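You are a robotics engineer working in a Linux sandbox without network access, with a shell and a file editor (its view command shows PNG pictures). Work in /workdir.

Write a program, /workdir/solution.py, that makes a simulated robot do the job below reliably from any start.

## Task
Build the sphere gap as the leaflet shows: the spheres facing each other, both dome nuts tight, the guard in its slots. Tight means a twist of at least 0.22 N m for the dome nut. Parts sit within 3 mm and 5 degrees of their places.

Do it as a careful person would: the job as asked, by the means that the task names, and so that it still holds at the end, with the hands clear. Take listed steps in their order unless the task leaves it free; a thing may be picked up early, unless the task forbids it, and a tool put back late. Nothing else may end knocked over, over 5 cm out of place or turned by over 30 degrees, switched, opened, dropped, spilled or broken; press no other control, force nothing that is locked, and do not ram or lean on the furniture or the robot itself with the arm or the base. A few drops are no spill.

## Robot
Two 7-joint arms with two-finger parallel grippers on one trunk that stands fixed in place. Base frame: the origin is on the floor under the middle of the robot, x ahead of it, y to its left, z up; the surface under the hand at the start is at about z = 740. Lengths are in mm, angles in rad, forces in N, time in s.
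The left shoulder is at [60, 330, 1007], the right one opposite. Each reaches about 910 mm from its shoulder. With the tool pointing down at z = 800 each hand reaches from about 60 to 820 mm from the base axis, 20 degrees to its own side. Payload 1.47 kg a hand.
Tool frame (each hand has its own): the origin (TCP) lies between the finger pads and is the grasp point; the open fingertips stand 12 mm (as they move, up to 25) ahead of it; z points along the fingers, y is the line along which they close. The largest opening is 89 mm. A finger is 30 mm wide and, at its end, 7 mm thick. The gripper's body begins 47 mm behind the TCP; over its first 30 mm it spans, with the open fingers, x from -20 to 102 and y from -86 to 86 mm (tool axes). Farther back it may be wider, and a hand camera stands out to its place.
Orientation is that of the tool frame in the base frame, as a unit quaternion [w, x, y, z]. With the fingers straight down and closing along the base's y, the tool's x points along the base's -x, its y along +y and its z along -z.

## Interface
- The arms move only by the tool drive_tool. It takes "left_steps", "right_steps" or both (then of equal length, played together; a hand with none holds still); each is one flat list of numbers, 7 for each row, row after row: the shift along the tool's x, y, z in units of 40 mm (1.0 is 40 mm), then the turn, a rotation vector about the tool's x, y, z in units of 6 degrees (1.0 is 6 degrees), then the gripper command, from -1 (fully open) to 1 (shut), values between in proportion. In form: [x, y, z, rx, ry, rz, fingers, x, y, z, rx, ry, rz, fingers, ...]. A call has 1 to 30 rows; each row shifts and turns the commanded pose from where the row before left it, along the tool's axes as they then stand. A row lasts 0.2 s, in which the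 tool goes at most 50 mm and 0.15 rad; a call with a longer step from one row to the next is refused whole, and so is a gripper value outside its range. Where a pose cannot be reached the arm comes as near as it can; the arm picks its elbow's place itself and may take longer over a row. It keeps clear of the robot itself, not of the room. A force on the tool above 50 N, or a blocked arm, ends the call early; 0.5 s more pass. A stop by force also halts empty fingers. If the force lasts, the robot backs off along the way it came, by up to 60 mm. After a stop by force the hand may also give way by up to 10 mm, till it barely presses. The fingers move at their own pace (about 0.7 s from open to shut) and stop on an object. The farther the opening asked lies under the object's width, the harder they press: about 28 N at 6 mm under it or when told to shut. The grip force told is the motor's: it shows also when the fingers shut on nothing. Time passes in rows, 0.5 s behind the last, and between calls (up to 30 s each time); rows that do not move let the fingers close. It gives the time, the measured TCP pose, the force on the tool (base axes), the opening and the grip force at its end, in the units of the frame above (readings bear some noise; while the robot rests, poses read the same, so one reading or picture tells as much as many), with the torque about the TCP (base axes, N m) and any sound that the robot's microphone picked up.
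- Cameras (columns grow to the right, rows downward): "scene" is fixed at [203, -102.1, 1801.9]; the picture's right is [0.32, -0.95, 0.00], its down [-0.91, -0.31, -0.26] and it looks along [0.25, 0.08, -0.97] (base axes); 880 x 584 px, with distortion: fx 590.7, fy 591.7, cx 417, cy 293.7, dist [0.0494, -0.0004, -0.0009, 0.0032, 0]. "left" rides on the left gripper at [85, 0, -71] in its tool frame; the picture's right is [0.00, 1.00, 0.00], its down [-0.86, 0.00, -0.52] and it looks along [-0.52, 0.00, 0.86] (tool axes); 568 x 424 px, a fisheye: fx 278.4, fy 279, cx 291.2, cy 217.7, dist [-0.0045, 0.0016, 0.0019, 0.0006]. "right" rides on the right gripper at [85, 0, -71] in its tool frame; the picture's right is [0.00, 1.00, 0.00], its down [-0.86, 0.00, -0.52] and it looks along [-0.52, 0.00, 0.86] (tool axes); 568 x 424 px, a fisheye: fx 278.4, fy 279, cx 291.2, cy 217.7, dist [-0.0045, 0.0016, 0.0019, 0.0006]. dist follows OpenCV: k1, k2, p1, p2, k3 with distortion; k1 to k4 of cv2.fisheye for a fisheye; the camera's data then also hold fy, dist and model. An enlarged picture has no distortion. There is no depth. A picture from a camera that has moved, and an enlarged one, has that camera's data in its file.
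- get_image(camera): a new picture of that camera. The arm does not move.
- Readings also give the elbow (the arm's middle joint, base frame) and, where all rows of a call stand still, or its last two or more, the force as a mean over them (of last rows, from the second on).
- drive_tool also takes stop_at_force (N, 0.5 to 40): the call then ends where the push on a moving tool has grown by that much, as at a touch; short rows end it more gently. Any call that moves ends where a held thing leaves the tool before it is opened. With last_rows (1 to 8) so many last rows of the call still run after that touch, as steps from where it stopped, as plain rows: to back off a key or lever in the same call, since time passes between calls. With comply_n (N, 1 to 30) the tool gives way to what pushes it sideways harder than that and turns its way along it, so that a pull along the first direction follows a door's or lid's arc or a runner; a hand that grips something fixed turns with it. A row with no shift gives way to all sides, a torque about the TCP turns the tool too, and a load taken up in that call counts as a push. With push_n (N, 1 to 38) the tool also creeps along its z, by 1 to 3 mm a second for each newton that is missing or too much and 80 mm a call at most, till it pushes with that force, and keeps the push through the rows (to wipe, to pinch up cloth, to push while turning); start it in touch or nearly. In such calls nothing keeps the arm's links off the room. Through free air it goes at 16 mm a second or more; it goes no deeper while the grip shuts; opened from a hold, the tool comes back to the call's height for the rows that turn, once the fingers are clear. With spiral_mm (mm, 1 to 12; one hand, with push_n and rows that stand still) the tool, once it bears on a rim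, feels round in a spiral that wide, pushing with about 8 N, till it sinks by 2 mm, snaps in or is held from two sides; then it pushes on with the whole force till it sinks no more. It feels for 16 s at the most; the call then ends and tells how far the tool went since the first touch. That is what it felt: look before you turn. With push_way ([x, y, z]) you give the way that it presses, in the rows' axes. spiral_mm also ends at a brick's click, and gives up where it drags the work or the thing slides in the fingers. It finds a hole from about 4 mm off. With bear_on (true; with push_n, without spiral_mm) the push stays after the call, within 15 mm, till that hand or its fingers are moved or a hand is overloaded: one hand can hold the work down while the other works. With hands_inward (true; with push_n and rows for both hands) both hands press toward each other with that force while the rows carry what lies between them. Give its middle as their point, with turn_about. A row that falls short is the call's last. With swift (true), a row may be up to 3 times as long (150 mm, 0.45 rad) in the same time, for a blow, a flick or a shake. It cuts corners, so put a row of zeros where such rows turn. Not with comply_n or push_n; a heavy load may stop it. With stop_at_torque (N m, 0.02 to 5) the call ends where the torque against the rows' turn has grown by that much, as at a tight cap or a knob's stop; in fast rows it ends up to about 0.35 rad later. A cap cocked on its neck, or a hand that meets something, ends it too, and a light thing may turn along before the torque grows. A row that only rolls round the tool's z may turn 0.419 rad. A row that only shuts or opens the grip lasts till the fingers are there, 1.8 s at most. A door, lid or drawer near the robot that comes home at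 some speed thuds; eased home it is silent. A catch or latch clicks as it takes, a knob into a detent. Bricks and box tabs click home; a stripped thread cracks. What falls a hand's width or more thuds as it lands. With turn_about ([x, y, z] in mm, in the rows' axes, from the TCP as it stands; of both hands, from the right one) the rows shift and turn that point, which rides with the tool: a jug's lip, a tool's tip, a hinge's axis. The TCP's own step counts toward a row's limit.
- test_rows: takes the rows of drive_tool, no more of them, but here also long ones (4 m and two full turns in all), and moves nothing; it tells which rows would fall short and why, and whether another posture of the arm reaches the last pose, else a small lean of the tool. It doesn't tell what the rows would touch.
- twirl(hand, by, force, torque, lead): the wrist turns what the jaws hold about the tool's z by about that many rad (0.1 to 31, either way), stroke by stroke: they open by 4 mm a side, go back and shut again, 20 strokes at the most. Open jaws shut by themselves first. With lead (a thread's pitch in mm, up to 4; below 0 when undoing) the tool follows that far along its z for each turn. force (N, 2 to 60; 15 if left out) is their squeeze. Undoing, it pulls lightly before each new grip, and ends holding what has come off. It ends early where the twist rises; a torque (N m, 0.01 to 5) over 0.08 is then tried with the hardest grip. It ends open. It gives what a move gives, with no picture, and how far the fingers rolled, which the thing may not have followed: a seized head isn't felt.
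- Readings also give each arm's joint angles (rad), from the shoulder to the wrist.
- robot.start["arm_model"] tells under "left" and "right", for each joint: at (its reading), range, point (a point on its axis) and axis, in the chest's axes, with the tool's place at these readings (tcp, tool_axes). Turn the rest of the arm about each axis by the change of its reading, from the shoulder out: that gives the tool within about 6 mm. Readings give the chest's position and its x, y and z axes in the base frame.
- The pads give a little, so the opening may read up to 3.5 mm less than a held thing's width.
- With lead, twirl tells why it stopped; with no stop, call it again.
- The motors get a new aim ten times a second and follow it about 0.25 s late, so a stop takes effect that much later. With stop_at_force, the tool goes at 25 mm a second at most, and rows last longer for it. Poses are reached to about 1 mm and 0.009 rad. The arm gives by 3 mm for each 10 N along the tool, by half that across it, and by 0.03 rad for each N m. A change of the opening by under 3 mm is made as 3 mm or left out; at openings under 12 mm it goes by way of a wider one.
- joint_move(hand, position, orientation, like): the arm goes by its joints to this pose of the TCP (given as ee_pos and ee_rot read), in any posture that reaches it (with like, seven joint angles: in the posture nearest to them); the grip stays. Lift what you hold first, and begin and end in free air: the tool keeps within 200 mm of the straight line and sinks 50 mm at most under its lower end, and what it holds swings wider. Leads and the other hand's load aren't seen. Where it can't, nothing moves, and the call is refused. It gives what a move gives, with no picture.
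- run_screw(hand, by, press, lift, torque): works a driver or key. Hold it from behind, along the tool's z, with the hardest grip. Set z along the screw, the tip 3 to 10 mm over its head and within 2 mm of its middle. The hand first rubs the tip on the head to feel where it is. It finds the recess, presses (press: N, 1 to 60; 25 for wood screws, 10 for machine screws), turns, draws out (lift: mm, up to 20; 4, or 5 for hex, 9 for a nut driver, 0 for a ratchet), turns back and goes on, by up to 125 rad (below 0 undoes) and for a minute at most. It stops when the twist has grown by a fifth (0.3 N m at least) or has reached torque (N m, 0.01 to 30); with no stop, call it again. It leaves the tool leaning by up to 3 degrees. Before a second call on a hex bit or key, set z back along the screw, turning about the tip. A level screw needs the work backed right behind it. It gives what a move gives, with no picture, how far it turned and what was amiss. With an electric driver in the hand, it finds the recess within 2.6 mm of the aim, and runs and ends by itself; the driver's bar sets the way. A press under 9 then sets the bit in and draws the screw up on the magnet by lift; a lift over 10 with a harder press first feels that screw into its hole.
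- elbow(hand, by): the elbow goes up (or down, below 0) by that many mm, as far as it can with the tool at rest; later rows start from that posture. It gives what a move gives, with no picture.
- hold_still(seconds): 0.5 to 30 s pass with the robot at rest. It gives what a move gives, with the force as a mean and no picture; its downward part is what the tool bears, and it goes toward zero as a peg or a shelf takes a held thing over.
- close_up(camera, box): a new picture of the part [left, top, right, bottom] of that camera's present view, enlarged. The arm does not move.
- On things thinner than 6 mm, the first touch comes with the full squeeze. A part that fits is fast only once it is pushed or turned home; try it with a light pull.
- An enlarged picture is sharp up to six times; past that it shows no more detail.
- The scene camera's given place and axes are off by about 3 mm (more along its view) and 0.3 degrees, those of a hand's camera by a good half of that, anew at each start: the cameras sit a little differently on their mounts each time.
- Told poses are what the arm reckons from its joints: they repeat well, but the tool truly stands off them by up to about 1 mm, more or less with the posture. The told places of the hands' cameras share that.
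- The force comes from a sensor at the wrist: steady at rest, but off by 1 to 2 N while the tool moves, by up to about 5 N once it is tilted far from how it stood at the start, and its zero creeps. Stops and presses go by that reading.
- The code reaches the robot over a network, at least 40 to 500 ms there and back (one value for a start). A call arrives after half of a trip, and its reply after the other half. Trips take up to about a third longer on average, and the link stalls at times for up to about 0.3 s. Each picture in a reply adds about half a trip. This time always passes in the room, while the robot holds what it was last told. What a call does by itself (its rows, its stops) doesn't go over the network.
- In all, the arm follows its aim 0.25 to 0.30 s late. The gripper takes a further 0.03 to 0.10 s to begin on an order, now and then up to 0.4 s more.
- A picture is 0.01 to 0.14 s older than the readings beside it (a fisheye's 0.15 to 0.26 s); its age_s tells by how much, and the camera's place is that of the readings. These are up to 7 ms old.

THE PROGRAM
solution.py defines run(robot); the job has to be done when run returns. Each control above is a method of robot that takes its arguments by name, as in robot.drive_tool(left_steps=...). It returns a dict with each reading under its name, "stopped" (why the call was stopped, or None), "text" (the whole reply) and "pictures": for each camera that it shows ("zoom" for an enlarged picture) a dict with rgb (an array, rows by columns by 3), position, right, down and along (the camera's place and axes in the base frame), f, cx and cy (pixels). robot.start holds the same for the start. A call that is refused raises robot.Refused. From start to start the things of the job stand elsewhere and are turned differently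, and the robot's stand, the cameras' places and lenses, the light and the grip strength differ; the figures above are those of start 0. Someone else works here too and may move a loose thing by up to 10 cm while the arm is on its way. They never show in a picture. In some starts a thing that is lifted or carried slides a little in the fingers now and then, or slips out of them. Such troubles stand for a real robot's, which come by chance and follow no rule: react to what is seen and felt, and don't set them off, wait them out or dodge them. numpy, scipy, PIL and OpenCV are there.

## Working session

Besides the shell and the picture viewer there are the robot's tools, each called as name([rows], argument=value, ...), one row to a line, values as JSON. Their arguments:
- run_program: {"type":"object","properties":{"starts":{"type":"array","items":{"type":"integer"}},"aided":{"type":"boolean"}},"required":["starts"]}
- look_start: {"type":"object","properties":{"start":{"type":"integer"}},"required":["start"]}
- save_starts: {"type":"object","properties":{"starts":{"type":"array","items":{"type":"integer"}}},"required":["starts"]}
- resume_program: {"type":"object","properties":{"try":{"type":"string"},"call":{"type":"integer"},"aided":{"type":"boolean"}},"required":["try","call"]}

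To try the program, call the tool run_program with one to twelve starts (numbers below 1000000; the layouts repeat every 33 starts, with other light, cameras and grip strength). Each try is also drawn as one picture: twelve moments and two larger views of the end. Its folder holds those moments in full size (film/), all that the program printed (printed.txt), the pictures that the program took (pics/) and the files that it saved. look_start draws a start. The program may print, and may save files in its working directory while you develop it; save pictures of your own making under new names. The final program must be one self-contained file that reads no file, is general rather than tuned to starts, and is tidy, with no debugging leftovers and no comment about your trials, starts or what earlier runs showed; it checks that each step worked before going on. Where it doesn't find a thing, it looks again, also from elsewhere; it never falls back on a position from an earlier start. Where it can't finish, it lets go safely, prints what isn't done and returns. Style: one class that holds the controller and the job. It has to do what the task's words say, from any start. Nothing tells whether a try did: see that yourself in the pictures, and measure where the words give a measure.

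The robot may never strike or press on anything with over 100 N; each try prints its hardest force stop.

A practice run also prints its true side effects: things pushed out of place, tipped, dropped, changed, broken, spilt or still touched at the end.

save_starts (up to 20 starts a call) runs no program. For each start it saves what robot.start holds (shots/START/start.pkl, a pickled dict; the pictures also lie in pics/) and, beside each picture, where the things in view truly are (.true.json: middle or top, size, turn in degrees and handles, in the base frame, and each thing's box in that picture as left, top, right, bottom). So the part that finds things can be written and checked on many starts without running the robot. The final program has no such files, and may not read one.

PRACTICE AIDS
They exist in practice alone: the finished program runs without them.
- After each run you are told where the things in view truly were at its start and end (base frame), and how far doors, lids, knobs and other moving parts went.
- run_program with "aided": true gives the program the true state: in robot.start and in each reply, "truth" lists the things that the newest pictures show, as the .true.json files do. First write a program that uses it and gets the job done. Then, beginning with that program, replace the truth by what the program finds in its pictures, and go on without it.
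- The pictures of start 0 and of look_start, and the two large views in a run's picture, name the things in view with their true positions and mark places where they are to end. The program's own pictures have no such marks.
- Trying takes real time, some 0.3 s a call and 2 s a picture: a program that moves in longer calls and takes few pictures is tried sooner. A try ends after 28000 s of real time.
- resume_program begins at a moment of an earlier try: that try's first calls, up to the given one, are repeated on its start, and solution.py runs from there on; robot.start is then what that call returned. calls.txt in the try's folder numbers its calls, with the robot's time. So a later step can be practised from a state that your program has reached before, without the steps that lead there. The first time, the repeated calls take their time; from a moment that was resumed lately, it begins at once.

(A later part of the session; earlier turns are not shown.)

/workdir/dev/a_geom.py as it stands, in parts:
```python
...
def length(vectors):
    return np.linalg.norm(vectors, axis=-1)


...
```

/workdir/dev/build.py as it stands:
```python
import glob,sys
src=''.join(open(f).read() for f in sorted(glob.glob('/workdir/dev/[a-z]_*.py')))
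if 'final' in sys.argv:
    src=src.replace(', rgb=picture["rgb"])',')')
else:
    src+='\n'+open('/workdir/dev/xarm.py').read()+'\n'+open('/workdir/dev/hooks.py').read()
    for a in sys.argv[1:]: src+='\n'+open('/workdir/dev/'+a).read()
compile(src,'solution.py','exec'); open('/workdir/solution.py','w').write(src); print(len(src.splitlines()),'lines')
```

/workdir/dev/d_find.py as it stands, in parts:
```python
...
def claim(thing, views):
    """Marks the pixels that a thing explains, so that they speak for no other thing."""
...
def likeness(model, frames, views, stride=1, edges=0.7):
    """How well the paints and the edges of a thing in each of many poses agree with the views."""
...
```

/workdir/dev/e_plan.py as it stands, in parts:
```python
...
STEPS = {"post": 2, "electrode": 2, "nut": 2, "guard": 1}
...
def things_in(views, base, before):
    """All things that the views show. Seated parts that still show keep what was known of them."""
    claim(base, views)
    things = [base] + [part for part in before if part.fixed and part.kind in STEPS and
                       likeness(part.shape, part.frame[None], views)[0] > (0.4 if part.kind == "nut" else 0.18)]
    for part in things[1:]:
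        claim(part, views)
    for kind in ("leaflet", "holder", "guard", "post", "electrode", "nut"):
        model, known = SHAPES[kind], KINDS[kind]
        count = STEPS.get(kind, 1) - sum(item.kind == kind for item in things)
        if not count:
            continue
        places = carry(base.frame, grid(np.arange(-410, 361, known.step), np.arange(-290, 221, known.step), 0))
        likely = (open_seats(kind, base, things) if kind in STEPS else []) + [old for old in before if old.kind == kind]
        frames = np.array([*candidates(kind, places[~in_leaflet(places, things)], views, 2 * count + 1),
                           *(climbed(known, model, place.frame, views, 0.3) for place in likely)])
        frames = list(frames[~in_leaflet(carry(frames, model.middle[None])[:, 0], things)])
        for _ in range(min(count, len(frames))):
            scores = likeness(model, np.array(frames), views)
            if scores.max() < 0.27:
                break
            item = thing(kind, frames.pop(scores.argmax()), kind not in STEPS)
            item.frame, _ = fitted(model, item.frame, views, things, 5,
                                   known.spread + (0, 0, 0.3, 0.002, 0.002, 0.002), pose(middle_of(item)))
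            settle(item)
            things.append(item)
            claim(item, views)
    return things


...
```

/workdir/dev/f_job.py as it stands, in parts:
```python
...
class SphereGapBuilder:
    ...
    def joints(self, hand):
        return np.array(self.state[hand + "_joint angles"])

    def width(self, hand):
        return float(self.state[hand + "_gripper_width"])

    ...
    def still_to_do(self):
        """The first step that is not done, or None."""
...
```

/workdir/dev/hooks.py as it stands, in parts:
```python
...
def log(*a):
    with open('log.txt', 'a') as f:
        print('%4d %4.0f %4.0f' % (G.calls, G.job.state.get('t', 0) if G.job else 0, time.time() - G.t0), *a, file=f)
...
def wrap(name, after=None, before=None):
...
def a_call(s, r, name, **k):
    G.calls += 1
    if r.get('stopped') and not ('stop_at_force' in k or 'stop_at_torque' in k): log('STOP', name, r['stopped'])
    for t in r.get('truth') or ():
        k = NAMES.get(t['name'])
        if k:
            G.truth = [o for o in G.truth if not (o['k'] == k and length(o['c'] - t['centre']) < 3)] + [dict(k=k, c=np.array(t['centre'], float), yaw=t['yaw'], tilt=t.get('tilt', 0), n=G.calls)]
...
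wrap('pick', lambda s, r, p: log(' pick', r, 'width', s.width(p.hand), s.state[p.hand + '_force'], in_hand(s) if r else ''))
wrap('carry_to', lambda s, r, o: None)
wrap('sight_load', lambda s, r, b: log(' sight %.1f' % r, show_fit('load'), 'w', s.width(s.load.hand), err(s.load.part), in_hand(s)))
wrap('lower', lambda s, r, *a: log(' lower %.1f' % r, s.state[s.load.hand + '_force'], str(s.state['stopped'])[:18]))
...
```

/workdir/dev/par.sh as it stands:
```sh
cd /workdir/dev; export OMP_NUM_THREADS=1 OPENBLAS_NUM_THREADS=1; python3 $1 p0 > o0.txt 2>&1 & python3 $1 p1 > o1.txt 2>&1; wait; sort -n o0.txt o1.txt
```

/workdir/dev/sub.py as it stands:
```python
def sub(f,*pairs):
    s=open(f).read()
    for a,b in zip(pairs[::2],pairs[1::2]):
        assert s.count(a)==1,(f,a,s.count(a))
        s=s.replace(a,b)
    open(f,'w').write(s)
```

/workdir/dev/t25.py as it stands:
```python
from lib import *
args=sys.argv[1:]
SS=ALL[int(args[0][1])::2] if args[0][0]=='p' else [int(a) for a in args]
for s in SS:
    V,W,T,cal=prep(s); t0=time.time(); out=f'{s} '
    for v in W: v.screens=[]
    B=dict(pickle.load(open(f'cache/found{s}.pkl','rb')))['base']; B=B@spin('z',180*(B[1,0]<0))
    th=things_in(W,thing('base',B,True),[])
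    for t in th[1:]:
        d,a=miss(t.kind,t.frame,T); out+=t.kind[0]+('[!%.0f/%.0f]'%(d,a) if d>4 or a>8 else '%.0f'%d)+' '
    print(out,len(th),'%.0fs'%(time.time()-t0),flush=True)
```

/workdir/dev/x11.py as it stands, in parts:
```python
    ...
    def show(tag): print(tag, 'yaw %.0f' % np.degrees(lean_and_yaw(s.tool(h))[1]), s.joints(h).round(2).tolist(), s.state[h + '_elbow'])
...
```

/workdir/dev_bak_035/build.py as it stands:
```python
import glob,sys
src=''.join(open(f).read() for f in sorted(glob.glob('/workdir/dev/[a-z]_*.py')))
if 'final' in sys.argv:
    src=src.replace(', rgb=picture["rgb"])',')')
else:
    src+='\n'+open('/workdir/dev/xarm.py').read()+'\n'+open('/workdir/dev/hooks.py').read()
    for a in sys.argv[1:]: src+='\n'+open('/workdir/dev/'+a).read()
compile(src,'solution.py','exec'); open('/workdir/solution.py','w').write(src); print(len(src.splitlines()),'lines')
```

```bash
cd /workdir/dev; python3 - <<'E'
from sub import sub
sub('e_plan.py','''    """All things that the views show. Seated parts that still show keep what was known of them."""
    claim(base, views)
    things = [base] + [part for part in before if part.fixed and part.kind in STEPS and
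                       likeness(part.shape, part.frame[None], views)[0] > (0.4 if part.kind == "nut" else 0.18)]
''','''    """All things that the views show. Seated parts keep what was known of them if they still show
    or are clamped by a tight nut."""
    def stays(part):
        return (any(nut.tight and length((nut.frame - part.frame)[:2, 3]) < 10 for nut in before)
                or likeness(part.shape, part.frame[None], views)[0] > (0.4 if part.kind == "nut" else 0.18))

    claim(base, views)
    things = [base] + [part for part in before if part.fixed and part.kind in STEPS and stays(part)]
''')
sub('hooks.py','''    for t in r.get('truth') or ():''','''    if 'short' in r.get('text', '') or 'near as' in r.get('text', ''): log('SHORT', r['text'][:300].replace('\\n', ' '), s.joints('left'), s.joints('right'))
    for t in r.get('truth') or ():''','''wrap('carry_to', lambda s, r, o: None)''','''wrap('carry_to', lambda s, r, o: None)
wrap('set_fingers', lambda s, r, h, o: o == 0 and s.still_to_do() != 'tighten' and log('  shut', s.width(h), s.state['stopped']))''')
E
time timeout 570 sh par.sh t25.py
```

```text
23 l2 h0 g1 p1 p1 e1 e1 n1 n1  10 11s
99 l2 h1 g0 p0 p3 e1 e1 n1 n1  10 11s
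100 l2 h0 g2 p2 p3 e1 e1 n2 n1  10 11s
101 l1 h1 g1 p0 p1 e1 e2 n1 n1  10 11s
102 l3 h1 g1 p1 p1 e0 e4 n1 n1  10 11s
103 l3 h2 g1 p2 p3 e1 e3 n1 n2  10 11s
104 l2 h1 g1 p1 p0 e1 e1 n1 n0  10 11s
105 l2 h0 g1 p1 p1 e1 e1 n1 n1  10 11s
106 l2 h2 g1 p2 p1 e1 e1 n1 n1  10 11s
107 l2 h2 g0 p1 p1 e1 e2 n1 n1  10 11s
108 l3 h1 g3 p1 p3 e2 e2 n2 n2  10 11s
109 l2 h1 g0 p1 p2 e1 e2 n1 n1  10 11s
110 l1 h1 g0 p1 p1 e1 e1 n1 n1  10 11s
111 l1 h1 g0 p1 p2 e0 e2 n1 n2  10 11s
112 l3 h1 g0 p1 p1 e1 e1 n2 n1  10 11s
113 l3 h0 g1 p1 p1 e0 e1 n1 n0  10 11s
114 l1 h1 g0 p1 p2 e1 e2 n2 n0  10 10s
115 l2 h1 g1 p1 p1 e1 e2 n1 n1  10 10s
116 l1 h1 g0 p1 p2 e1 e2 n1 n1  10 10s
117 l2 h0 g1 p0 p[!2/30] e2 e1 n0 n1  10 11s
118 l1 h0 g1 p1 p1 e1 e1 n1 n1  10 11s
119 l2 h1 g1 p1 p2 e3 e1 n1 n1  10 11s
120 l1 h2 g1 p1 p2 e1 e1 n0 n1  10 11s
121 l3 h2 g1 p2 p2 e1 e2 n2 n1  10 11s
123 l1 h1 g0 p1 p1 e1 e2 n0 n0  10 11s
124 l2 h2 g0 p1 p1 e2 e2 n1 n2  10 11s
125 l2 h1 g1 p1 p1 e2 e1 n2 n1  10 11s
126 l2 h2 g1 p2 p1 e2 e2 n1 n1  10 11s
127 l1 h2 g0 p2 p1 e1 e1 n1 n1  10 11s
128 l2 h1 g2 p1 p1 e2 e1 n1 n2  10 11s
129 l4 h1 g2 p3 p3 e1 e2 n1 n2  10 11s
130 l2 h1 g1 p1 p[!2/16] e0 e1 n1 n1  10 10s
131 l1 h2 g0 p2 p0 e1 e3 n1 n1  10 10s
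real	3m36.029s
user	6m49.460s
sys	0m2.393s
```

```bash
cd /workdir/dev; python3 build.py; export OMP_NUM_THREADS=1; (timeout 560 python3 t18.py post 0 40 > o0.txt &); timeout 280 python3 t18.py electrode 0 40 > o1.txt; timeout 280 python3 t18.py nut 0 40 > o2.txt; wc -l o0.txt o1.txt o2.txt; grep -h "NO PLAN" o0.txt o1.txt o2.txt
```

```text
1859 lines
  22 o0.txt
  10 o1.txt
  23 o2.txt
  55 total
18 L128 post85/90 rel[182. 237.] NO PLAN 190s
6 L113 electrode86/0 rel[-147. -163.] *eR6(16/16)w10 eL2w24 NO PLAN 135s
```

```bash
cd /workdir/dev; cat o0.txt o1.txt o2.txt | cut -c1-120; uptime; ps aux --sort=-%cpu | head -5 | cut -c1-150
```

```text
0 L127 post85/90 rel[-117.   14.] pL0w24 pR9(40/45)w52  7s
1 L114 post85/90 rel[-201.  299.] *eL3w24 *pL17(29/60)w38 pR0w24  13s
2 L126 post85/0 rel[-162.  126.] pL0w24 pL7(40/45)w24  1s
3 L125 post85/0 rel[-136.   98.] *eL3(16/4)w24 pL1w24 *pL18(38/33)w38 pR8(45/45)w24  25s
4 L23 post88/40 rel[140. 182.] *pL8(15/15)w38 *pR11(47/45)w38 pR1w24  20s
5 L121 post88/40 rel[ 94. -56.] *eL7w10! *pR14(28/60)w38 pR0w24  29s
6 L113 post85/90 rel[-117.  299.] *eL6w10 *eR7(19/4)w24 pL1w24 *pL19(29/60)w38 pL1w24  22s
7 L130 post85/90 rel[ 79. 239.] *pL15(25/60)w38 pL1w24  8s
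8 L23 post85/0 rel[ 92. 256.] *pL12(25/60)w38 pR0w24  12s
9 L112 post88/40 rel[ 47. 180.] pL0w24 *pL16(21/75)w38 pL1w24  15s
10 L124 post88/40 rel[-185.  196.] *eL10w10 pR0w24 *pR15(43/45)w38 pR1w24  38s
11 L103 post85/0 rel[-117.   68.] pL11(55/30)w24 pL1w24  13s
12 L119 post85/0 rel[108. -39.] *eL4(14/11)w24 *pR17(28/60)w38 pR0w24  15s
13 L128 post88/40 rel[186. 287.] *pL6w38 *pL18(32/75)w38 pR1w24  32s
14 L103 post88/40 rel[-198.  130.] pL0w24 *pL11(43/45)w38 pL1w24  24s
15 L129 post88/40 rel[113. 177.] *pL14(35/33)w38 *pL10(45/45)w38 pL0w24  21s
16 L116 post85/90 rel[141. 241.] *gR2w68 pL0w24 *pL14(10/75)w38 pR0w24  4s
17 L123 post88/40 rel[ 115. -113.] *eL3w10 *pR12(28/60)w38 pR1w24 *pL17(14/75)w38 pR1w24  29s
18 L128 post85/90 rel[182. 237.] NO PLAN 190s
19 L118 post85/90 rel[-189.  292.] pL9(40/45)w52  3s
20 L128 post85/0 rel[-136. -184.] *eL11w10 pR7(40/45)w24 pL1w24  17s
21 L108 post88/40 rel[-113.  109.] *pL13(28/60)w38 pL1w24  13s
0 L127 electrode86/0 rel[-154.   94.] eR4w24 *eL7w10 eL4(11/15)w24  36s
1 L114 electrode86/0 rel[-121.  120.] *eL3w10 eL3w24  24s
2 L126 electrode86/0 rel[-179.  203.] eL2w24 *eL3w10 eL3w24  23s
3 L125 electrode86/0 rel[-203.   84.] eL2(16/1)w24 eL2w24  9s
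4 L23 electrode86/0 rel[-157.  102.] eL3w24  4s
5 L121 electrode86/0 rel[-121.  183.] eL3w24  4s
6 L113 electrode86/0 rel[-147. -163.] *eR6(16/16)w10 eL2w24 NO PLAN 135s
7 L130 electrode86/0 rel[-111.  310.] eL3w24  2s
8 L23 electrode86/0 rel[-185.  102.] eL3w24  4s
9 L112 electrode86/0 rel[-131.   76.] eL2w24 eL4(15/1)w24  7s
0 L127 nut146/0 rel[-153. -187.] nL1w33 *nL9(9/43)w33 *nL9(32/45)w33 nR1w33  17s
1 L114 nut146/0 rel[-199. -169.] *nR5(22/28)w33 *nL9(32/45)w33 nR1w33  9s
2 L126 nut107/0 rel[-168.  -95.] nR1w33 *nR8(32/45)w33 nR1w33  6s
3 L125 nut107/0 rel[  44. -208.] nR4w33 *gR2w68 *nR4(17/17)w33 *nR8(17/60)w33 nR1w33  47s
4 L23 nut180/0 rel[-144. -300.] *nR8(30/43)w33 *nR8(32/45)w33 nR1w33  6s
5 L121 nut180/0 rel[-132. -109.] *nR7(30/43)w33 *nR8(32/45)w33 nR1w33  9s
6 L113 nut146/0 rel[-150.   20.] nR1w33 *nL3(11/28)w33 *nL8(32/45)w33 nL1w33  10s
7 L130 nut146/0 rel[-166.  -21.] *nR3(11/28)w33 *nR8(32/45)w33 nR1w33  9s
8 L23 nut107/0 rel[-167. -248.] *nR8(32/45)w33 nR1w33  4s
9 L112 nut180/0 rel[  89. -122.] nR2w33 *nR8(30/43)w33 *nR8(17/60)w33 nR1w33  9s
10 L124 nut180/0 rel[-111.  -47.] nR5(15/15)w33 *nR7(30/43)w33 *nR8(32/45)w33 nR1w33  15s
11 L103 nut107/0 rel[-166. -167.] nL1w33 *nR9(17/60)w33 nR1w33  9s
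12 L119 nut107/0 rel[-120. -148.] *nR8(32/45)w33 nR1w33  5s
13 L128 nut180/0 rel[86. 93.] *nR11(30/43)w33 *nL10(22/60)w33 nL1w33  10s
14 L103 nut180/0 rel[-128. -111.] nL1w33 *nR7(30/43)w33 *nR8(32/45)w33 nR1w33  14s
15 L129 nut180/0 rel[-202. -227.] *nR8(30/43)w33 *nR8(32/45)w33 nR1w33  9s
16 L116 nut146/0 rel[-85. -46.] nR1w33 *nL6(22/28)w33 *nL11(22/60)w33 nR1w33  12s
17 L123 nut180/0 rel[ -77. -321.] nR1w33 *nR8(30/43)w33 *nR8(32/45)w33 nR1w33  9s
18 L128 nut146/0 rel[118. -19.] *nR6(11/28)w33 *nL8(32/45)w33 nL1w33  10s
19 L118 nut146/0 rel[ 120. -157.] *nR7(15/28)w33 *nL9(17/60)w33 nR1w33  14s
20 L128 nut107/0 rel[-141.  -36.] nL2w33 *nL9(17/60)w33 nR1w33  10s
21 L108 nut180/0 rel[ 129. -253.] *nR8(30/43)w33 *nR9(32/45)w33 nR1w33  7s
22 L124 nut146/0 rel[-173.   72.] nR5(15/15)w33 *nL3(11/28)w33 *nL8(32/45)w33 nL1w33  16s
 02:04:20 up 16:28,  0 users,  load average: 1.70, 1.71, 1.08
USER       PID %CPU %MEM    VSZ   RSS TTY      STAT START   TIME COMMAND
root         1  0.2  0.3  66516 14388 ?        S<Ll Jan01   2:54 /process_api --firecracker-init --addr 0.0.0.0:2024 --max-ws-buffer-size 32768 --bloc
root      8831  0.2  0.0      0     0 ?        I    Jan01   0:33 [kdamond.0]
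root     10926  0.1  0.0      0     0 ?        I    02:04   0:00 [kworker/0:0-mm_percpu_wq]
```

run_program(starts=[353,355,356,358,359,360,370,378])

```text
start 353: the program ran to its end; ended at 723 s after 431 calls; force stops 0; side effects: none; picture: runs/037_start353/film.png
truly, at the start (base frame, mm): electrode post middle [523.0, 306.0, 802.0], turned 43.0 degrees; sphere electrode middle [403.0, 104.0, 757.0], turned 85.0 degrees; electrode post middle [655.0, 243.0, 802.0], turned 108.0 degrees; sphere electrode middle [337.0, 207.0, 757.0], turned -105.0 degrees; spark guard middle [524.0, -257.0, 824.0], turned 167.0 degrees; dome nut middle [441.0, -319.0, 752.0], turned 174.0 degrees; dome nut middle [399.0, -244.0, 752.0], turned -130.0 degrees; varistor middle [440.0, -400.0, 751.0], turned -90.0 degrees; arrester housing middle [560.0, -420.0, 791.0], turned -90.0 degrees; varistor middle [440.0, -470.0, 751.0], turned -90.0 degrees; leaflet middle [763.0, -81.0, 873.0], turned -93.0 degrees; varistor middle [440.0, -540.0, 751.0], turned -90.0 degrees; varistor middle [560.0, -520.0, 751.0], turned -90.0 degrees
truly, at the end (base frame, mm): electrode post middle [540.0, -85.0, 818.0], turned 89.0 degrees; sphere electrode middle [540.0, -80.0, 867.0], turned 87.0 degrees; electrode post middle [540.0, 65.0, 818.0], turned 89.0 degrees; sphere electrode middle [540.0, 60.0, 867.0], turned -90.0 degrees; spark guard middle [540.0, -10.0, 838.0], turned 90.0 degrees; dome nut middle [540.0, 65.0, 884.0], turned 170.0 degrees; dome nut middle [540.0, -85.0, 884.0], turned -134.0 degrees; varistor middle [440.0, -400.0, 751.0], turned -90.0 degrees; arrester housing middle [560.0, -420.0, 791.0], turned -90.0 degrees; varistor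 middle [440.0, -470.0, 751.0], turned -90.0 degrees; electrode holder middle [481.0, 232.0, 760.0], turned -85.0 degrees; varistor middle [440.0, -540.0, 751.0], turned -90.0 degrees; varistor middle [560.0, -520.0, 751.0], turned -90.0 degrees
The sphere gap is built.

start 355: the program ran to its end; ended at 797 s after 434 calls; force stops 0; side effects: none; picture: runs/037_start355/film.png
truly, at the start (base frame, mm): electrode post middle [386.0, 238.0, 802.0], turned 83.0 degrees; sphere electrode middle [577.0, 88.0, 763.0], turned -24.0 degrees; electrode post middle [580.0, -76.0, 816.0], turned 56.0 degrees; sphere electrode middle [538.0, 227.0, 777.0], turned -98.0 degrees; spark guard middle [480.0, -232.0, 824.0], turned 95.0 degrees; dome nut middle [580.0, -170.0, 752.0], turned -165.0 degrees; dome nut middle [411.0, -40.0, 752.0], turned 126.0 degrees; electrode holder middle [543.0, 231.0, 760.0], turned -98.0 degrees; varistor middle [440.0, -400.0, 751.0], turned -90.0 degrees; arrester housing middle [560.0, -420.0, 791.0], turned -90.0 degrees; varistor middle [440.0, -470.0, 751.0], turned -90.0 degrees; leaflet middle [774.0, -10.0, 873.0], turned -90.0 degrees
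truly, at the end (base frame, mm): electrode post middle [540.0, 64.0, 818.0], turned 90.0 degrees; sphere electrode middle [540.0, -81.0, 867.0], turned 88.0 degrees; electrode post middle [540.0, -85.0, 818.0], turned 89.0 degrees; sphere electrode middle [540.0, 60.0, 867.0], turned -90.0 degrees; spark guard middle [540.0, -11.0, 838.0], turned 90.0 degrees; dome nut middle [540.0, -85.0, 884.0], turned 161.0 degrees; dome nut middle [540.0, 64.0, 884.0], turned 119.0 degrees; varistor middle [440.0, -400.0, 751.0], turned -90.0 degrees; arrester housing middle [560.0, -420.0, 791.0], turned -90.0 degrees; varistor middle [440.0, -470.0, 751.0], turned -90.0 degrees; electrode holder middle [543.0, 231.0, 760.0], turned -98.0 degrees; varistor middle [440.0, -540.0, 751.0], turned -90.0 degrees; varistor middle [560.0, -520.0, 751.0], turned -90.0 degrees
The sphere gap is built.

start 356: the program ran to its end; ended at 793 s after 421 calls; force stops 0; side effects: none; picture: runs/037_start356/film.png
truly, at the start (base frame, mm): electrode post middle [466.0, 109.0, 802.0], turned -19.0 degrees; sphere electrode middle [505.0, -8.0, 768.0], turned -26.0 degrees; electrode post middle [472.0, 281.0, 812.0], turned -73.0 degrees; sphere electrode middle [358.0, 122.0, 757.0], turned -90.0 degrees; spark guard middle [611.0, -316.0, 824.0], turned -78.0 degrees; dome nut middle [623.0, -187.0, 752.0], turned 83.0 degrees; dome nut middle [518.0, -261.0, 752.0], turned 98.0 degrees; electrode holder middle [518.0, 221.0, 760.0], turned -97.0 degrees; leaflet middle [772.0, 46.0, 873.0], turned -86.0 degrees; varistor middle [440.0, -400.0, 751.0], turned -90.0 degrees; arrester housing middle [560.0, -420.0, 791.0], turned -90.0 degrees; varistor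 middle [440.0, -470.0, 751.0], turned -90.0 degrees
truly, at the end (base frame, mm): electrode post middle [540.0, 65.0, 818.0], turned -92.0 degrees; sphere electrode middle [539.0, 60.0, 867.0], turned -92.0 degrees; electrode post middle [540.0, -85.0, 818.0], turned -91.0 degrees; sphere electrode middle [540.0, -81.0, 867.0], turned 89.0 degrees; spark guard middle [540.0, -10.0, 838.0], turned -90.0 degrees; dome nut middle [540.0, -85.0, 884.0], turned 83.0 degrees; dome nut middle [540.0, 65.0, 884.0], turned 92.0 degrees; varistor middle [440.0, -400.0, 751.0], turned -90.0 degrees; arrester housing middle [560.0, -420.0, 791.0], turned -90.0 degrees; varistor middle [440.0, -470.0, 751.0], turned -90.0 degrees; electrode holder middle [518.0, 221.0, 760.0], turned -97.0 degrees; varistor middle [440.0, -540.0, 751.0], turned -90.0 degrees; varistor middle [560.0, -520.0, 751.0], turned -90.0 degrees
The sphere gap is built.

start 358: the program ran to its end; ended at 641 s after 419 calls; force stops 0; side effects: none; picture: runs/037_start358/film.png
truly, at the start (base frame, mm): electrode post middle [479.0, 72.0, 802.0], turned -165.0 degrees; sphere electrode middle [239.0, 116.0, 757.0], turned -87.0 degrees; electrode post middle [374.0, -9.0, 802.0], turned 118.0 degrees; sphere electrode middle [353.0, 72.0, 757.0], turned -178.0 degrees; spark guard middle [379.0, -273.0, 824.0], turned 21.0 degrees; dome nut middle [280.0, -209.0, 752.0], turned 84.0 degrees; dome nut middle [286.0, -39.0, 752.0], turned 45.0 degrees; leaflet middle [633.0, -152.0, 873.0], turned -88.0 degrees; electrode holder middle [413.0, 191.0, 760.0], turned -88.0 degrees; arrester housing middle [460.0, -470.0, 791.0], turned -90.0 degrees; varistor middle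 [340.0, -450.0, 751.0], turned -90.0 degrees; varistor middle [340.0, -520.0, 751.0], turned -90.0 degrees; varistor middle [460.0, -570.0, 751.0], turned -90.0 degrees
truly, at the end (base frame, mm): electrode post middle [440.0, 15.0, 818.0], turned -91.0 degrees; sphere electrode middle [440.0, -132.0, 867.0], turned 89.0 degrees; electrode post middle [440.0, -135.0, 818.0], turned 89.0 degrees; sphere electrode middle [440.0, 10.0, 867.0], turned -90.0 degrees; spark guard middle [440.0, -60.0, 838.0], turned 90.0 degrees; dome nut middle [440.0, -135.0, 884.0], turned 82.0 degrees; dome nut middle [440.0, 15.0, 884.0], turned 55.0 degrees; varistor middle [340.0, -450.0, 751.0], turned -90.0 degrees; arrester housing middle [460.0, -470.0, 791.0], turned -90.0 degrees; varistor middle [340.0, -520.0, 751.0], turned -90.0 degrees; electrode holder middle [413.0, 191.0, 760.0], turned -88.0 degrees; varistor middle [340.0, -590.0, 751.0], turned -90.0 degrees; varistor middle [460.0, -570.0, 751.0], turned -90.0 degrees
The sphere gap is built.

start 359: the program ran to its end; ended at 1033 s after 578 calls; force stops 0; side effects: none; picture: runs/037_start359/film.png
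truly, at the start (base frame, mm): electrode post middle [258.0, 14.0, 802.0], turned -121.0 degrees; sphere electrode middle [303.0, -31.0, 757.0], turned 97.0 degrees; electrode post middle [585.0, 248.0, 802.0], turned 138.0 degrees; sphere electrode middle [373.0, 95.0, 763.0], turned -176.0 degrees; spark guard middle [417.0, -252.0, 824.0], turned -166.0 degrees; dome nut middle [277.0, -75.0, 752.0], turned 62.0 degrees; dome nut middle [522.0, -9.0, 752.0], turned 31.0 degrees; electrode holder middle [420.0, 220.0, 760.0], turned -90.0 degrees; arrester housing middle [460.0, -420.0, 791.0], turned -90.0 degrees; varistor middle [340.0, -400.0, 751.0], turned -90.0 degrees; leaflet middle [698.0, -25.0, 873.0], turned -81.0 degrees; varistor middle [340.0, -470.0, 751.0], turned -90.0 degrees
truly, at the end (base frame, mm): electrode post middle [440.0, 65.0, 818.0], turned -91.0 degrees; sphere electrode middle [441.0, -82.0, 867.0], turned 89.0 degrees; electrode post middle [440.0, -86.0, 818.0], turned 90.0 degrees; sphere electrode middle [439.0, 61.0, 867.0], turned -92.0 degrees; spark guard middle [440.0, -10.0, 838.0], turned -90.0 degrees; dome nut middle [440.0, 65.0, 884.0], turned 68.0 degrees; dome nut middle [440.0, -86.0, 884.0], turned -18.0 degrees; varistor middle [340.0, -400.0, 751.0], turned -90.0 degrees; arrester housing middle [460.0, -420.0, 791.0], turned -90.0 degrees; varistor middle [340.0, -470.0, 751.0], turned -90.0 degrees; electrode holder middle [420.0, 220.0, 760.0], turned -90.0 degrees; varistor middle [340.0, -540.0, 751.0], turned -90.0 degrees; varistor middle [460.0, -520.0, 751.0], turned -90.0 degrees
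Trouble: the right hand was stopped: stopped in row 2 (right hand): the held thing left the tool; the commanded pose is now the measured one.
Trouble: the left hand was stopped: stopped in row 4 (left hand): the held thing left the tool; the commanded pose is now the measured one.
Trouble: the right hand was stopped: stopped in row 3 (right hand): the held thing left the tool; the commanded pose is now the measured one.
The sphere gap is built.

start 360: the program ran to its end; ended at 647 s after 435 calls; force stops 0; side effects: none; picture: runs/037_start360/film.png
truly, at the start (base frame, mm): electrode post middle [629.0, 22.0, 802.0], turned -64.0 degrees; sphere electrode middle [369.0, 202.0, 757.0], turned 119.0 degrees; electrode post middle [616.0, 111.0, 802.0], turned 102.0 degrees; sphere electrode middle [520.0, 174.0, 761.0], turned -142.0 degrees; spark guard middle [601.0, -274.0, 824.0], turned -14.0 degrees; dome nut middle [372.0, -94.0, 752.0], turned -39.0 degrees; dome nut middle [404.0, -265.0, 752.0], turned -59.0 degrees; varistor middle [440.0, -400.0, 751.0], turned -90.0 degrees; arrester housing middle [560.0, -420.0, 791.0], turned -90.0 degrees; varistor middle [440.0, -470.0, 751.0], turned -90.0 degrees; electrode holder middle [536.0, 233.0, 760.0], turned -88.0 degrees; varistor middle [440.0, -540.0, 751.0], turned -90.0 degrees
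truly, at the end (base frame, mm): electrode post middle [540.0, -85.0, 818.0], turned -91.0 degrees; sphere electrode middle [540.0, -81.0, 867.0], turned 89.0 degrees; electrode post middle [540.0, 65.0, 818.0], turned 90.0 degrees; sphere electrode middle [540.0, 61.0, 867.0], turned -90.0 degrees; spark guard middle [540.0, -11.0, 838.0], turned -90.0 degrees; dome nut middle [540.0, -85.0, 884.0], turned -41.0 degrees; dome nut middle [540.0, 65.0, 884.0], turned -50.0 degrees; varistor middle [440.0, -400.0, 751.0], turned -90.0 degrees; arrester housing middle [560.0, -420.0, 791.0], turned -90.0 degrees; varistor middle [440.0, -470.0, 751.0], turned -90.0 degrees; electrode holder middle [535.0, 233.0, 760.0], turned -88.0 degrees; varistor middle [440.0, -540.0, 751.0], turned -90.0 degrees; varistor middle [560.0, -520.0, 751.0], turned -90.0 degrees
The sphere gap is built.

start 370: the program ran to its end; ended at 1036 s after 671 calls; force stops 0; side effects: none; picture: runs/037_start370/film.png
truly, at the start (base frame, mm): electrode post middle [326.0, 183.0, 802.0], turned -29.0 degrees; sphere electrode middle [347.0, 55.0, 757.0], turned -10.0 degrees; electrode post middle [399.0, -23.0, 802.0], turned 148.0 degrees; sphere electrode middle [442.0, 180.0, 757.0], turned 23.0 degrees; spark guard middle [523.0, -260.0, 824.0], turned 20.0 degrees; dome nut middle [572.0, 68.0, 752.0], turned -111.0 degrees; dome nut middle [322.0, -75.0, 752.0], turned -179.0 degrees; arrester housing middle [510.0, -370.0, 791.0], turned -90.0 degrees; electrode holder middle [470.0, 272.0, 760.0], turned -90.0 degrees; varistor middle [390.0, -350.0, 751.0], turned -90.0 degrees; varistor middle [390.0, -420.0, 751.0], turned -90.0 degrees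; varistor middle [510.0, -470.0, 751.0], turned -90.0 degrees; varistor middle [390.0, -490.0, 751.0], turned -90.0 degrees; leaflet middle [718.0, 38.0, 873.0], turned -87.0 degrees
truly, at the end (base frame, mm): electrode post middle [490.0, 115.0, 818.0], turned -92.0 degrees; sphere electrode middle [490.0, 110.0, 867.0], turned -91.0 degrees; electrode post middle [490.0, -35.0, 818.0], turned 90.0 degrees; sphere electrode middle [491.0, -31.0, 867.0], turned 90.0 degrees; spark guard middle [490.0, 39.0, 838.0], turned 90.0 degrees; dome nut middle [490.0, 115.0, 884.0], turned 26.0 degrees; dome nut middle [490.0, -35.0, 884.0], turned -161.0 degrees; varistor middle [390.0, -350.0, 751.0], turned -90.0 degrees; arrester housing middle [510.0, -370.0, 791.0], turned -90.0 degrees; varistor middle [390.0, -420.0, 751.0], turned -90.0 degrees; electrode holder middle [470.0, 272.0, 760.0], turned -90.0 degrees; varistor middle [390.0, -490.0, 751.0], turned -90.0 degrees; varistor middle [510.0, -470.0, 751.0], turned -90.0 degrees
Trouble: the right hand was stopped: stopped in row 9 (right hand): the held thing left the tool; the commanded pose is now the measured one.
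Trouble: the right hand was stopped: stopped in row 7 (right hand): the held thing left the tool; the commanded pose is now the measured one.
Trouble: there is no way for the nut.
Trouble: the right hand was stopped: stopped in row 4 (right hand): the held thing left the tool; the commanded pose is now the measured one.
The sphere gap is built.

start 378: the program ran to its end; ended at 1242 s after 753 calls; force stops 0; side effects: none; picture: runs/037_start378/film.png
truly, at the start (base frame, mm): electrode post middle [269.0, 172.0, 802.0], turned 47.0 degrees; sphere electrode middle [367.0, -112.0, 767.0], turned -138.0 degrees; electrode post middle [248.0, -7.0, 802.0], turned -62.0 degrees; sphere electrode middle [370.0, 21.0, 757.0], turned -170.0 degrees; spark guard middle [430.0, -395.0, 824.0], turned 17.0 degrees; dome nut middle [519.0, -65.0, 752.0], turned -150.0 degrees; dome nut middle [279.0, -319.0, 752.0], turned 162.0 degrees; arrester housing middle [460.0, -520.0, 791.0], turned -90.0 degrees; varistor middle [340.0, -500.0, 751.0], turned -90.0 degrees; varistor middle [340.0, -570.0, 751.0], turned -90.0 degrees; varistor middle [460.0, -620.0, 751.0], turned -90.0 degrees; varistor middle [340.0, -640.0, 751.0], turned -90.0 degrees; leaflet middle [663.0, -130.0, 873.0], turned -90.0 degrees; electrode holder middle [396.0, 107.0, 760.0], turned -93.0 degrees; leaflet middle [698.0, -770.0, 873.0], turned -90.0 degrees
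truly, at the end (base frame, mm): electrode post middle [440.0, -185.0, 818.0], turned 89.0 degrees; sphere electrode middle [439.0, -39.0, 867.0], turned -91.0 degrees; electrode post middle [440.0, -35.0, 818.0], turned -91.0 degrees; sphere electrode middle [440.0, -181.0, 867.0], turned 90.0 degrees; spark guard middle [440.0, -111.0, 838.0], turned 90.0 degrees; dome nut middle [440.0, -185.0, 884.0], turned -134.0 degrees; dome nut middle [440.0, -35.0, 884.0], turned 84.0 degrees; varistor middle [340.0, -500.0, 751.0], turned -90.0 degrees; arrester housing middle [460.0, -520.0, 791.0], turned -90.0 degrees; varistor middle [340.0, -570.0, 751.0], turned -90.0 degrees; electrode holder middle [396.0, 107.0, 760.0], turned -93.0 degrees; varistor middle [340.0, -640.0, 751.0], turned -90.0 degrees; varistor middle [460.0, -620.0, 751.0], turned -90.0 degrees
Trouble: the left hand was stopped: stopped in row 3 (left hand): the held thing left the tool; the commanded pose is now the measured one.
Trouble: a nut has moved.
Trouble: a nut has moved.
Trouble: a nut has moved.
Trouble: the right hand was stopped: stopped in row 7 (right hand): the held thing left the tool; the commanded pose is now the measured one.
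Trouble: the right hand was stopped: stopped in row 1 (right hand): the held thing left the tool; the commanded pose is now the measured one.
The sphere gap is built.
```

```bash
cd /workdir; for s in 378 370; do echo == $s; grep "PLAN\|TROUBLE\|glance\|SHORT\|survey\|tightened\|pick False" runs/037_start$s/log.txt | sed 's/survey.*; \(nut[^;]*; nut[^;]*\)$/survey \1/; s/survey base.*\(nut[^;]*\)$/survey .. \1/' | cut -c1-170; done; grep -h SHORT runs/037_*/log.txt | cut -c1-300 | head
```

```text
== 378
  26   39  108 survey nut[517.5 -64.3 751.9] t0 y5; nut[ 277.9 -317.7  751.9] t0 y175
  26   39  168 PLAN PARK right electrode[ 365.3 -111.4  766.6] t99 y-138 -> [ 278.8 -145.3  756.2] cost 3.3 care 1.0 w24 open 44 depth 6 tilt 9/4 yaw -138/-100
  53  101  211  glance g0.49 p0.51 p0.47 e0.48 e0.56 n0.61 n0.53
  53  101  228 PLAN PARK left electrode[368.4  21.3 757.3] t85 y-170 -> [ 362.3 -291.1  756.2] cost 10.3 care 1.0 w10 open 30 depth 4 tilt 21/16 yaw -166/160
  81  149  268  glance g0.49 p0.54 p0.46 e0.43 e0.53 n0.59 n0.57
  81  149  278 PLAN PARK left nut[517.5 -64.3 751.9] t0 y5 -> [ 498.1 -289.6  740. ] cost 10.6 care 1.0 w33 open 53 depth 4 tilt 15/15 yaw 0/90
  93  178  300 TROUBLE in carry_to the left hand was stopped: stopped in row 3 (left hand): the held thing left the tool; the commanded pose is now the measured one ov012
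 119  220  360 survey nut[520.6 -77.7 751.9] t0 y-40; nut[ 278.  -318.1  751.9] t0 y175
 119  220  378 PLAN PARK right nut[520.6 -77.7 751.9] t0 y-40 -> [ 498.1 -289.6  740. ] cost 6.9 care 1.0 w33 open 53 depth 7 tilt 0/0 yaw -15/-15
 148  289  435  glance g0.48 p0.54 p0.48 e0.43 e0.53 n0.39 n0.59
 148  289  437 PLAN seat left post[246.7  -6.6 802. ] t0 y-62 -> [438.  -34.6 756. ] cost 0.5 care 1.0 w24 open 44 depth 8 tilt 0/0 yaw 118/90
 181  334  485  glance g0.49 p0.48 e0.46 e0.53 n0.44 n0.61
 181  334  486 PLAN seat left post[268.2 172.7 802. ] t0 y-134 -> [ 438.1 -184.6  756. ] cost 1.0 care 1.0 w24 open 44 depth 8 tilt 0/0 yaw -134/-90
 216  376  550 TROUBLE in glance a nut has moved ov028 d[-1.4  0.7 -1. ] r[ 0.  0. -0.] met 0.18 n2
 239  407  598 survey nut[ 496.5 -289.6  751.9] t0 y-95; nut[ 278.1 -318.1  751.9] t0 y125
 239  407  614 PLAN seat right electrode[ 356.6 -291.7  756.9] t85 y163 -> [ 438.2 -185.3  867.8] cost 6.0 care 1.0 w24 open 44 depth 4 tilt 25/30 yaw 163/91
 274  464  668 TROUBLE in glance a nut has moved ov035 d[-1.1  0.3 -0.1] r[-0.  0.  0.] met 0.20 n2
 297  495  706 survey nut[ 278.2 -318.3  751.9] t0 y125; nut[ 496.2 -289.7  751.9] t0 y-95
 297  495  719 PLAN seat right electrode[ 279.  -144.5  757.7] t85 y-100 -> [438.5 -34.5 866.9] cost 2.1 care 1.0 w24 open 44 depth 9 tilt 6/1 yaw -100/-90
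 331  552  770 TROUBLE in glance a nut has moved ov042 d[-0.7  0.3 -0.2] r[-0. -0.  0.] met 0.17 n2
 355  586  812 survey nut[ 278.4 -318.3  751.9] t0 y125; nut[ 496.4 -289.5  751.9] t0 y-95
 355  586  821 PLAN seat right nut[ 496.4 -289.5  751.9] t0 y-95 -> [ 438.3 -185.4  876.8] cost 1.2 care 1.0 w33 open 53 depth 7 tilt 0/0 yaw -90/-90
 387  639  870  glance g0.49 n0.52
 452  760 1013  tightened True
 454  760 1016  glance g0.49 n0.53
 454  760 1021 PLAN seat right nut[ 278.4 -318.3  751.9] t0 y125 -> [438.5 -34.5 875.9] cost 1.5 care 1.0 w33 open 53 depth 7 tilt 0/0 yaw -90/-83
 466  785 1045 TROUBLE in carry_to the right hand was stopped: stopped in row 7 (right hand): the held thing left the tool; the commanded pose is now the measured one ov0
 492  826 1094 survey .. nut[ 279.2 -192.   761.6] t0 y100
 492  826 1105 PLAN seat right nut[ 279.2 -192.   761.6] t0 y100 -> [438.5 -34.5 875.9] cost 0.7 care 1.0 w33 open 53 depth 7 tilt 0/0 yaw 90/97
 495  840 1110  pick False width 53.6 [-0.2, -1.1, -0.1] 
 499  846 1117  glance g0.49 n0.50
 499  846 1125 PLAN PARK right nut[ 282.2 -194.3  752.8] t145 y-43 -> [ 269.4 -182.4  759.5] cost 3.4 care 1.0 w33 open 53 depth 6 tilt 10/28 yaw 138/140
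 526  886 1171  glance g0.49 n0.57
 526  886 1174 PLAN PARK right nut[ 280.9 -185.9  754.7] t106 y-43 -> [ 273.5 -165.8  752.5] cost 8.1 care 1.0 w33 open 53 depth 4 tilt 31/45 yaw 137/139
 538  906 1193 TROUBLE in carry_to the right hand was stopped: stopped in row 1 (right hand): the held thing left the tool; the commanded pose is now the measured one ov0
 563  941 1237 survey .. nut[ 303.  -214.3  751.9] t0 y-105
 563  941 1248 PLAN seat right nut[ 303.  -214.3  751.9] t0 y-105 -> [438.5 -34.5 875.9] cost 1.2 care 1.0 w33 open 53 depth 7 tilt 0/0 yaw 90/97
 566  955 1254  pick False width 53.6 [-0.3, -0.9, 0.0] 
 570  962 1261  glance g0.49 n0.47
 570  962 1267 PLAN PARK left nut[ 301.8 -211.9  755.4] t105 y128 -> [ 281.1 -184.5  752.5] cost 8.7 care 1.0 w33 open 53 depth 6 tilt 30/45 yaw -52/59
 599 1018 1327  glance g0.48 n0.57
 599 1018 1332 PLAN seat right nut[ 281.1 -196.3  751.9] t0 y-159 -> [438.5 -34.5 875.9] cost 1.2 care 1.0 w33 open 53 depth 7 tilt 0/0 yaw -90/-83
 632 1069 1388  glance g0.49
 689 1180 1521  tightened True
 691 1180 1524  glance g0.48
 691 1180 1525 PLAN seat right guard[ 428.4 -394.   823.8] t0 y-163 -> [ 438.  -109.6  754. ] cost 0.9 care 1.0 w68 open 88 depth 12 tilt 0/0 yaw -163/-90
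== 370
  24   23  114 survey nut[572.4  67.  751.9] t0 y-5; nut[322.  -75.6 751.9] t0 y115
  24   23  155 PLAN PARK left electrode[442.5 181.1 757.4] t85 y24 -> [ 385.  -180.   756.2] cost 5.0 care 1.0 w24 open 44 depth 6 tilt 10/11 yaw 24/-0
  53   96  207  glance g0.49 p0.47 p0.51 e0.55 e0.51 n0.57 n0.52
  53   96  216 PLAN PARK right nut[572.4  67.  751.9] t0 y-5 -> [ 549.6 -140.4  740. ] cost 7.4 care 1.0 w33 open 53 depth 7 tilt 0/0 yaw 15/45
  70  138  259 TROUBLE in lower the right hand was stopped: stopped in row 9 (right hand): the held thing left the tool; the commanded pose is now the measured one ov009 
  97  176  314 survey nut[322.  -75.9 751.9] t0 y125; nut[ 598.8 -106.   758.6] t0 y50
  97  176  330 PLAN seat right post[399.4 -23.2 802. ] t0 y148 -> [489.8 -35.2 756. ] cost 0.3 care 1.0 w24 open 44 depth 8 tilt 0/0 yaw 148/90
 109  209  345 TROUBLE in carry_to the right hand was stopped: stopped in row 7 (right hand): the held thing left the tool; the commanded pose is now the measured one ov0
 135  243  399 survey nut[321.8 -75.8 751.9] t0 y-95; nut[ 598.4 -105.4  760.8] t0 y25
 135  243  416 PLAN seat right post[422.6 -27.3 802. ] t0 y130 -> [489.8 -35.2 756. ] cost 0.2 care 1.0 w24 open 44 depth 8 tilt 0/0 yaw 130/90
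 177  302  470  glance g0.51 p0.47 e0.57 e0.56 n0.61 n0.45
 177  302  477 PLAN seat left post[326.6 184.2 802. ] t0 y-28 -> [490.1 114.8 756. ] cost 0.6 care 1.0 w24 open 44 depth 8 tilt 0/0 yaw 152/90
 209  344  533  glance g0.49 e0.54 e0.52 n0.52 n0.45
 209  344  539 PLAN seat left electrode[347.4  55.6 757.8] t84 y-10 -> [490.3 115.1 867. ] cost 2.2 care 1.0 w24 open 44 depth 9 tilt 6/1 yaw -10/-90
 244  397  597  glance g0.50 e0.59 n0.53 n0.45
 244  397  602 PLAN seat right electrode[ 389.1 -181.6  756.8] t85 y1 -> [489.6 -34.7 867.5] cost 2.1 care 1.0 w24 open 44 depth 9 tilt 5/1 yaw 1/90
 279  450  658  glance g0.51 n0.54 n0.45
 279  450  663 PLAN seat right nut[ 598.4 -105.4  760.8] t0 y25 -> [489.6 -34.7 876.5] cost 1.8 care 1.0 w33 open 53 depth 7 tilt 15/15 yaw -165/-117
 282  459  670  pick False width 52.9 [-0.8, -0.4, 0.1] 
 286  466  677  glance g0.51 n0.54 n0.44
 286  466  682 PLAN seat right nut[321.8 -75.8 751.9] t0 y-95 -> [489.6 -34.7 876.5] cost 1.1 care 1.0 w33 open 53 depth 7 tilt 0/0 yaw -90/-87
 318  509  732  glance g0.51 n0.45
 373  614  852  tightened True
 375  614  854  glance g0.51 n0.46
 375  614  861 PLAN PARK right nut[ 595.5 -108.3  755.5] t106 y-110 -> [ 395.2 -170.2  759.4] cost 7.3 care 1.0 w33 open 53 depth 6 tilt 16/17 yaw -110/-120
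 403  659  909  glance g0.51 n0.54
 403  659  912 PLAN PARK right nut[ 393.2 -179.3  756.8] t106 y-121 -> [ 388.5 -174.2  752.5] cost 7.5 care 1.0 w33 open 53 depth 6 tilt 31/45 yaw 59/99
 413  674  926 TROUBLE in carry_to there is no way for the nut ov048 d[-0.1  0.2  0.1] r[ 0. -0. -0.] met 0.50 n1
 444  710  980 survey .. nut[ 394.3 -180.2  756. ] t107 y-123
 444  710  983 PLAN PARK right nut[ 394.3 -180.2  756. ] t107 y-123 -> [ 388.5 -174.2  752.5] cost 8.7 care 1.0 w33 open 53 depth 4 tilt 32/45 yaw -123/-81
 472  761 1036  glance g0.53 n0.55
 472  761 1041 PLAN seat right nut[ 391.3 -172.8  751.9] t0 y81 -> [490.3 115.1 876. ] cost 1.4 care 1.0 w33 open 53 depth 7 tilt 0/0 yaw 90/91
 483  778 1056 TROUBLE in carry_to the right hand was stopped: stopped in row 4 (right hand): the held thing left the tool; the commanded pose is now the measured one ov0
 509  811 1097 survey .. nut[ 386.6 -179.1  751.9] t0 y-100
 509  811 1107 PLAN seat right nut[ 386.6 -179.1  751.9] t0 y-100 -> [490.3 115.1 876. ] cost 1.4 care 1.0 w33 open 53 depth 7 tilt 0/0 yaw -90/-89
 542  866 1163  glance g0.50
 608  978 1298  tightened True
 610  978 1300  glance g0.51
 610  978 1301 PLAN seat right guard[ 522.9 -261.5  823.8] t0 y20 -> [489.9  39.8 754. ] cost 0.9 care 1.0 w68 open 88 depth 12 tilt 0/0 yaw -160/-90
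```

```bash
cd /workdir; ls; ls dev; wc -l dev/*.py | tail -60; cat dev/build.py
```

```text
dev
dev_bak_035
lst.py
pics
runs
shots
solution.py
start0
a_geom.py
b_model.py
build.py
c_see.py
cache
col.npy
col.py
d_find.py
dims.py
dimstate.pkl
e1.py
e2.py
e3.py
e_plan.py
f_job.py
hooks.py
init.pkl
lib.py
meas.py
mont.py
o0.txt
o1.txt
o2.txt
ov.py
par.sh
r10.txt
r25.txt
ref.pkl
sm.py
sub.py
t1.py
t10.py
t11.py
t12.py
t13.py
t14.py
t15.py
t16.py
t17.py
t18.py
t19.py
t2.py
t20.py
t21.py
t22.py
t23.py
t24.py
t25.py
t26.py
t27.py
t28.py
t29.py
t3.py
t30.py
t31.py
t32.py
t33.py
t34.py
t35.py
t4.py
t5.py
t6.py
t7.py
t8.py
t9.py
vs.py
x1.py
x10.py
x11.py
x12.py
x13.py
x2.py
x3.py
x4.py
x5.py
x6.py
x7.py
x8.py
x9.py
xarm.py
xb.sh
xc.py
xlib.py
   103 dev/hooks.py
    91 dev/lib.py
    50 dev/meas.py
    17 dev/mont.py
    14 dev/ov.py
    24 dev/sm.py
     6 dev/sub.py
    13 dev/t1.py
    36 dev/t10.py
    32 dev/t11.py
    11 dev/t12.py
     8 dev/t13.py
    32 dev/t14.py
    18 dev/t15.py
    17 dev/t16.py
     6 dev/t17.py
    26 dev/t18.py
    15 dev/t19.py
    22 dev/t2.py
    11 dev/t20.py
    23 dev/t21.py
    25 dev/t22.py
    13 dev/t23.py
    16 dev/t24.py
    11 dev/t25.py
    17 dev/t26.py
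     6 dev/t27.py
    24 dev/t28.py
    12 dev/t29.py
     8 dev/t3.py
    19 dev/t30.py
    33 dev/t31.py
    33 dev/t32.py
    11 dev/t33.py
    27 dev/t34.py
     9 dev/t35.py
    10 dev/t4.py
    34 dev/t5.py
    14 dev/t6.py
     4 dev/t7.py
    12 dev/t8.py
    13 dev/t9.py
    11 dev/vs.py
    33 dev/x1.py
    20 dev/x10.py
    17 dev/x11.py
    23 dev/x12.py
    44 dev/x13.py
     8 dev/x2.py
    29 dev/x3.py
    19 dev/x4.py
     6 dev/x5.py
    13 dev/x6.py
    17 dev/x7.py
    16 dev/x8.py
    19 dev/x9.py
     1 dev/xarm.py
    75 dev/xc.py
    54 dev/xlib.py
  3299 total
import glob,sys
src=''.join(open(f).read() for f in sorted(glob.glob('/workdir/dev/[a-z]_*.py')))
if 'final' in sys.argv:
    src=src.replace(', rgb=picture["rgb"])',')')
else:
    src+='\n'+open('/workdir/dev/xarm.py').read()+'\n'+open('/workdir/dev/hooks.py').read()
    for a in sys.argv[1:]: src+='\n'+open('/workdir/dev/'+a).read()
compile(src,'solution.py','exec'); open('/workdir/solution.py','w').write(src); print(len(src.splitlines()),'lines')
```

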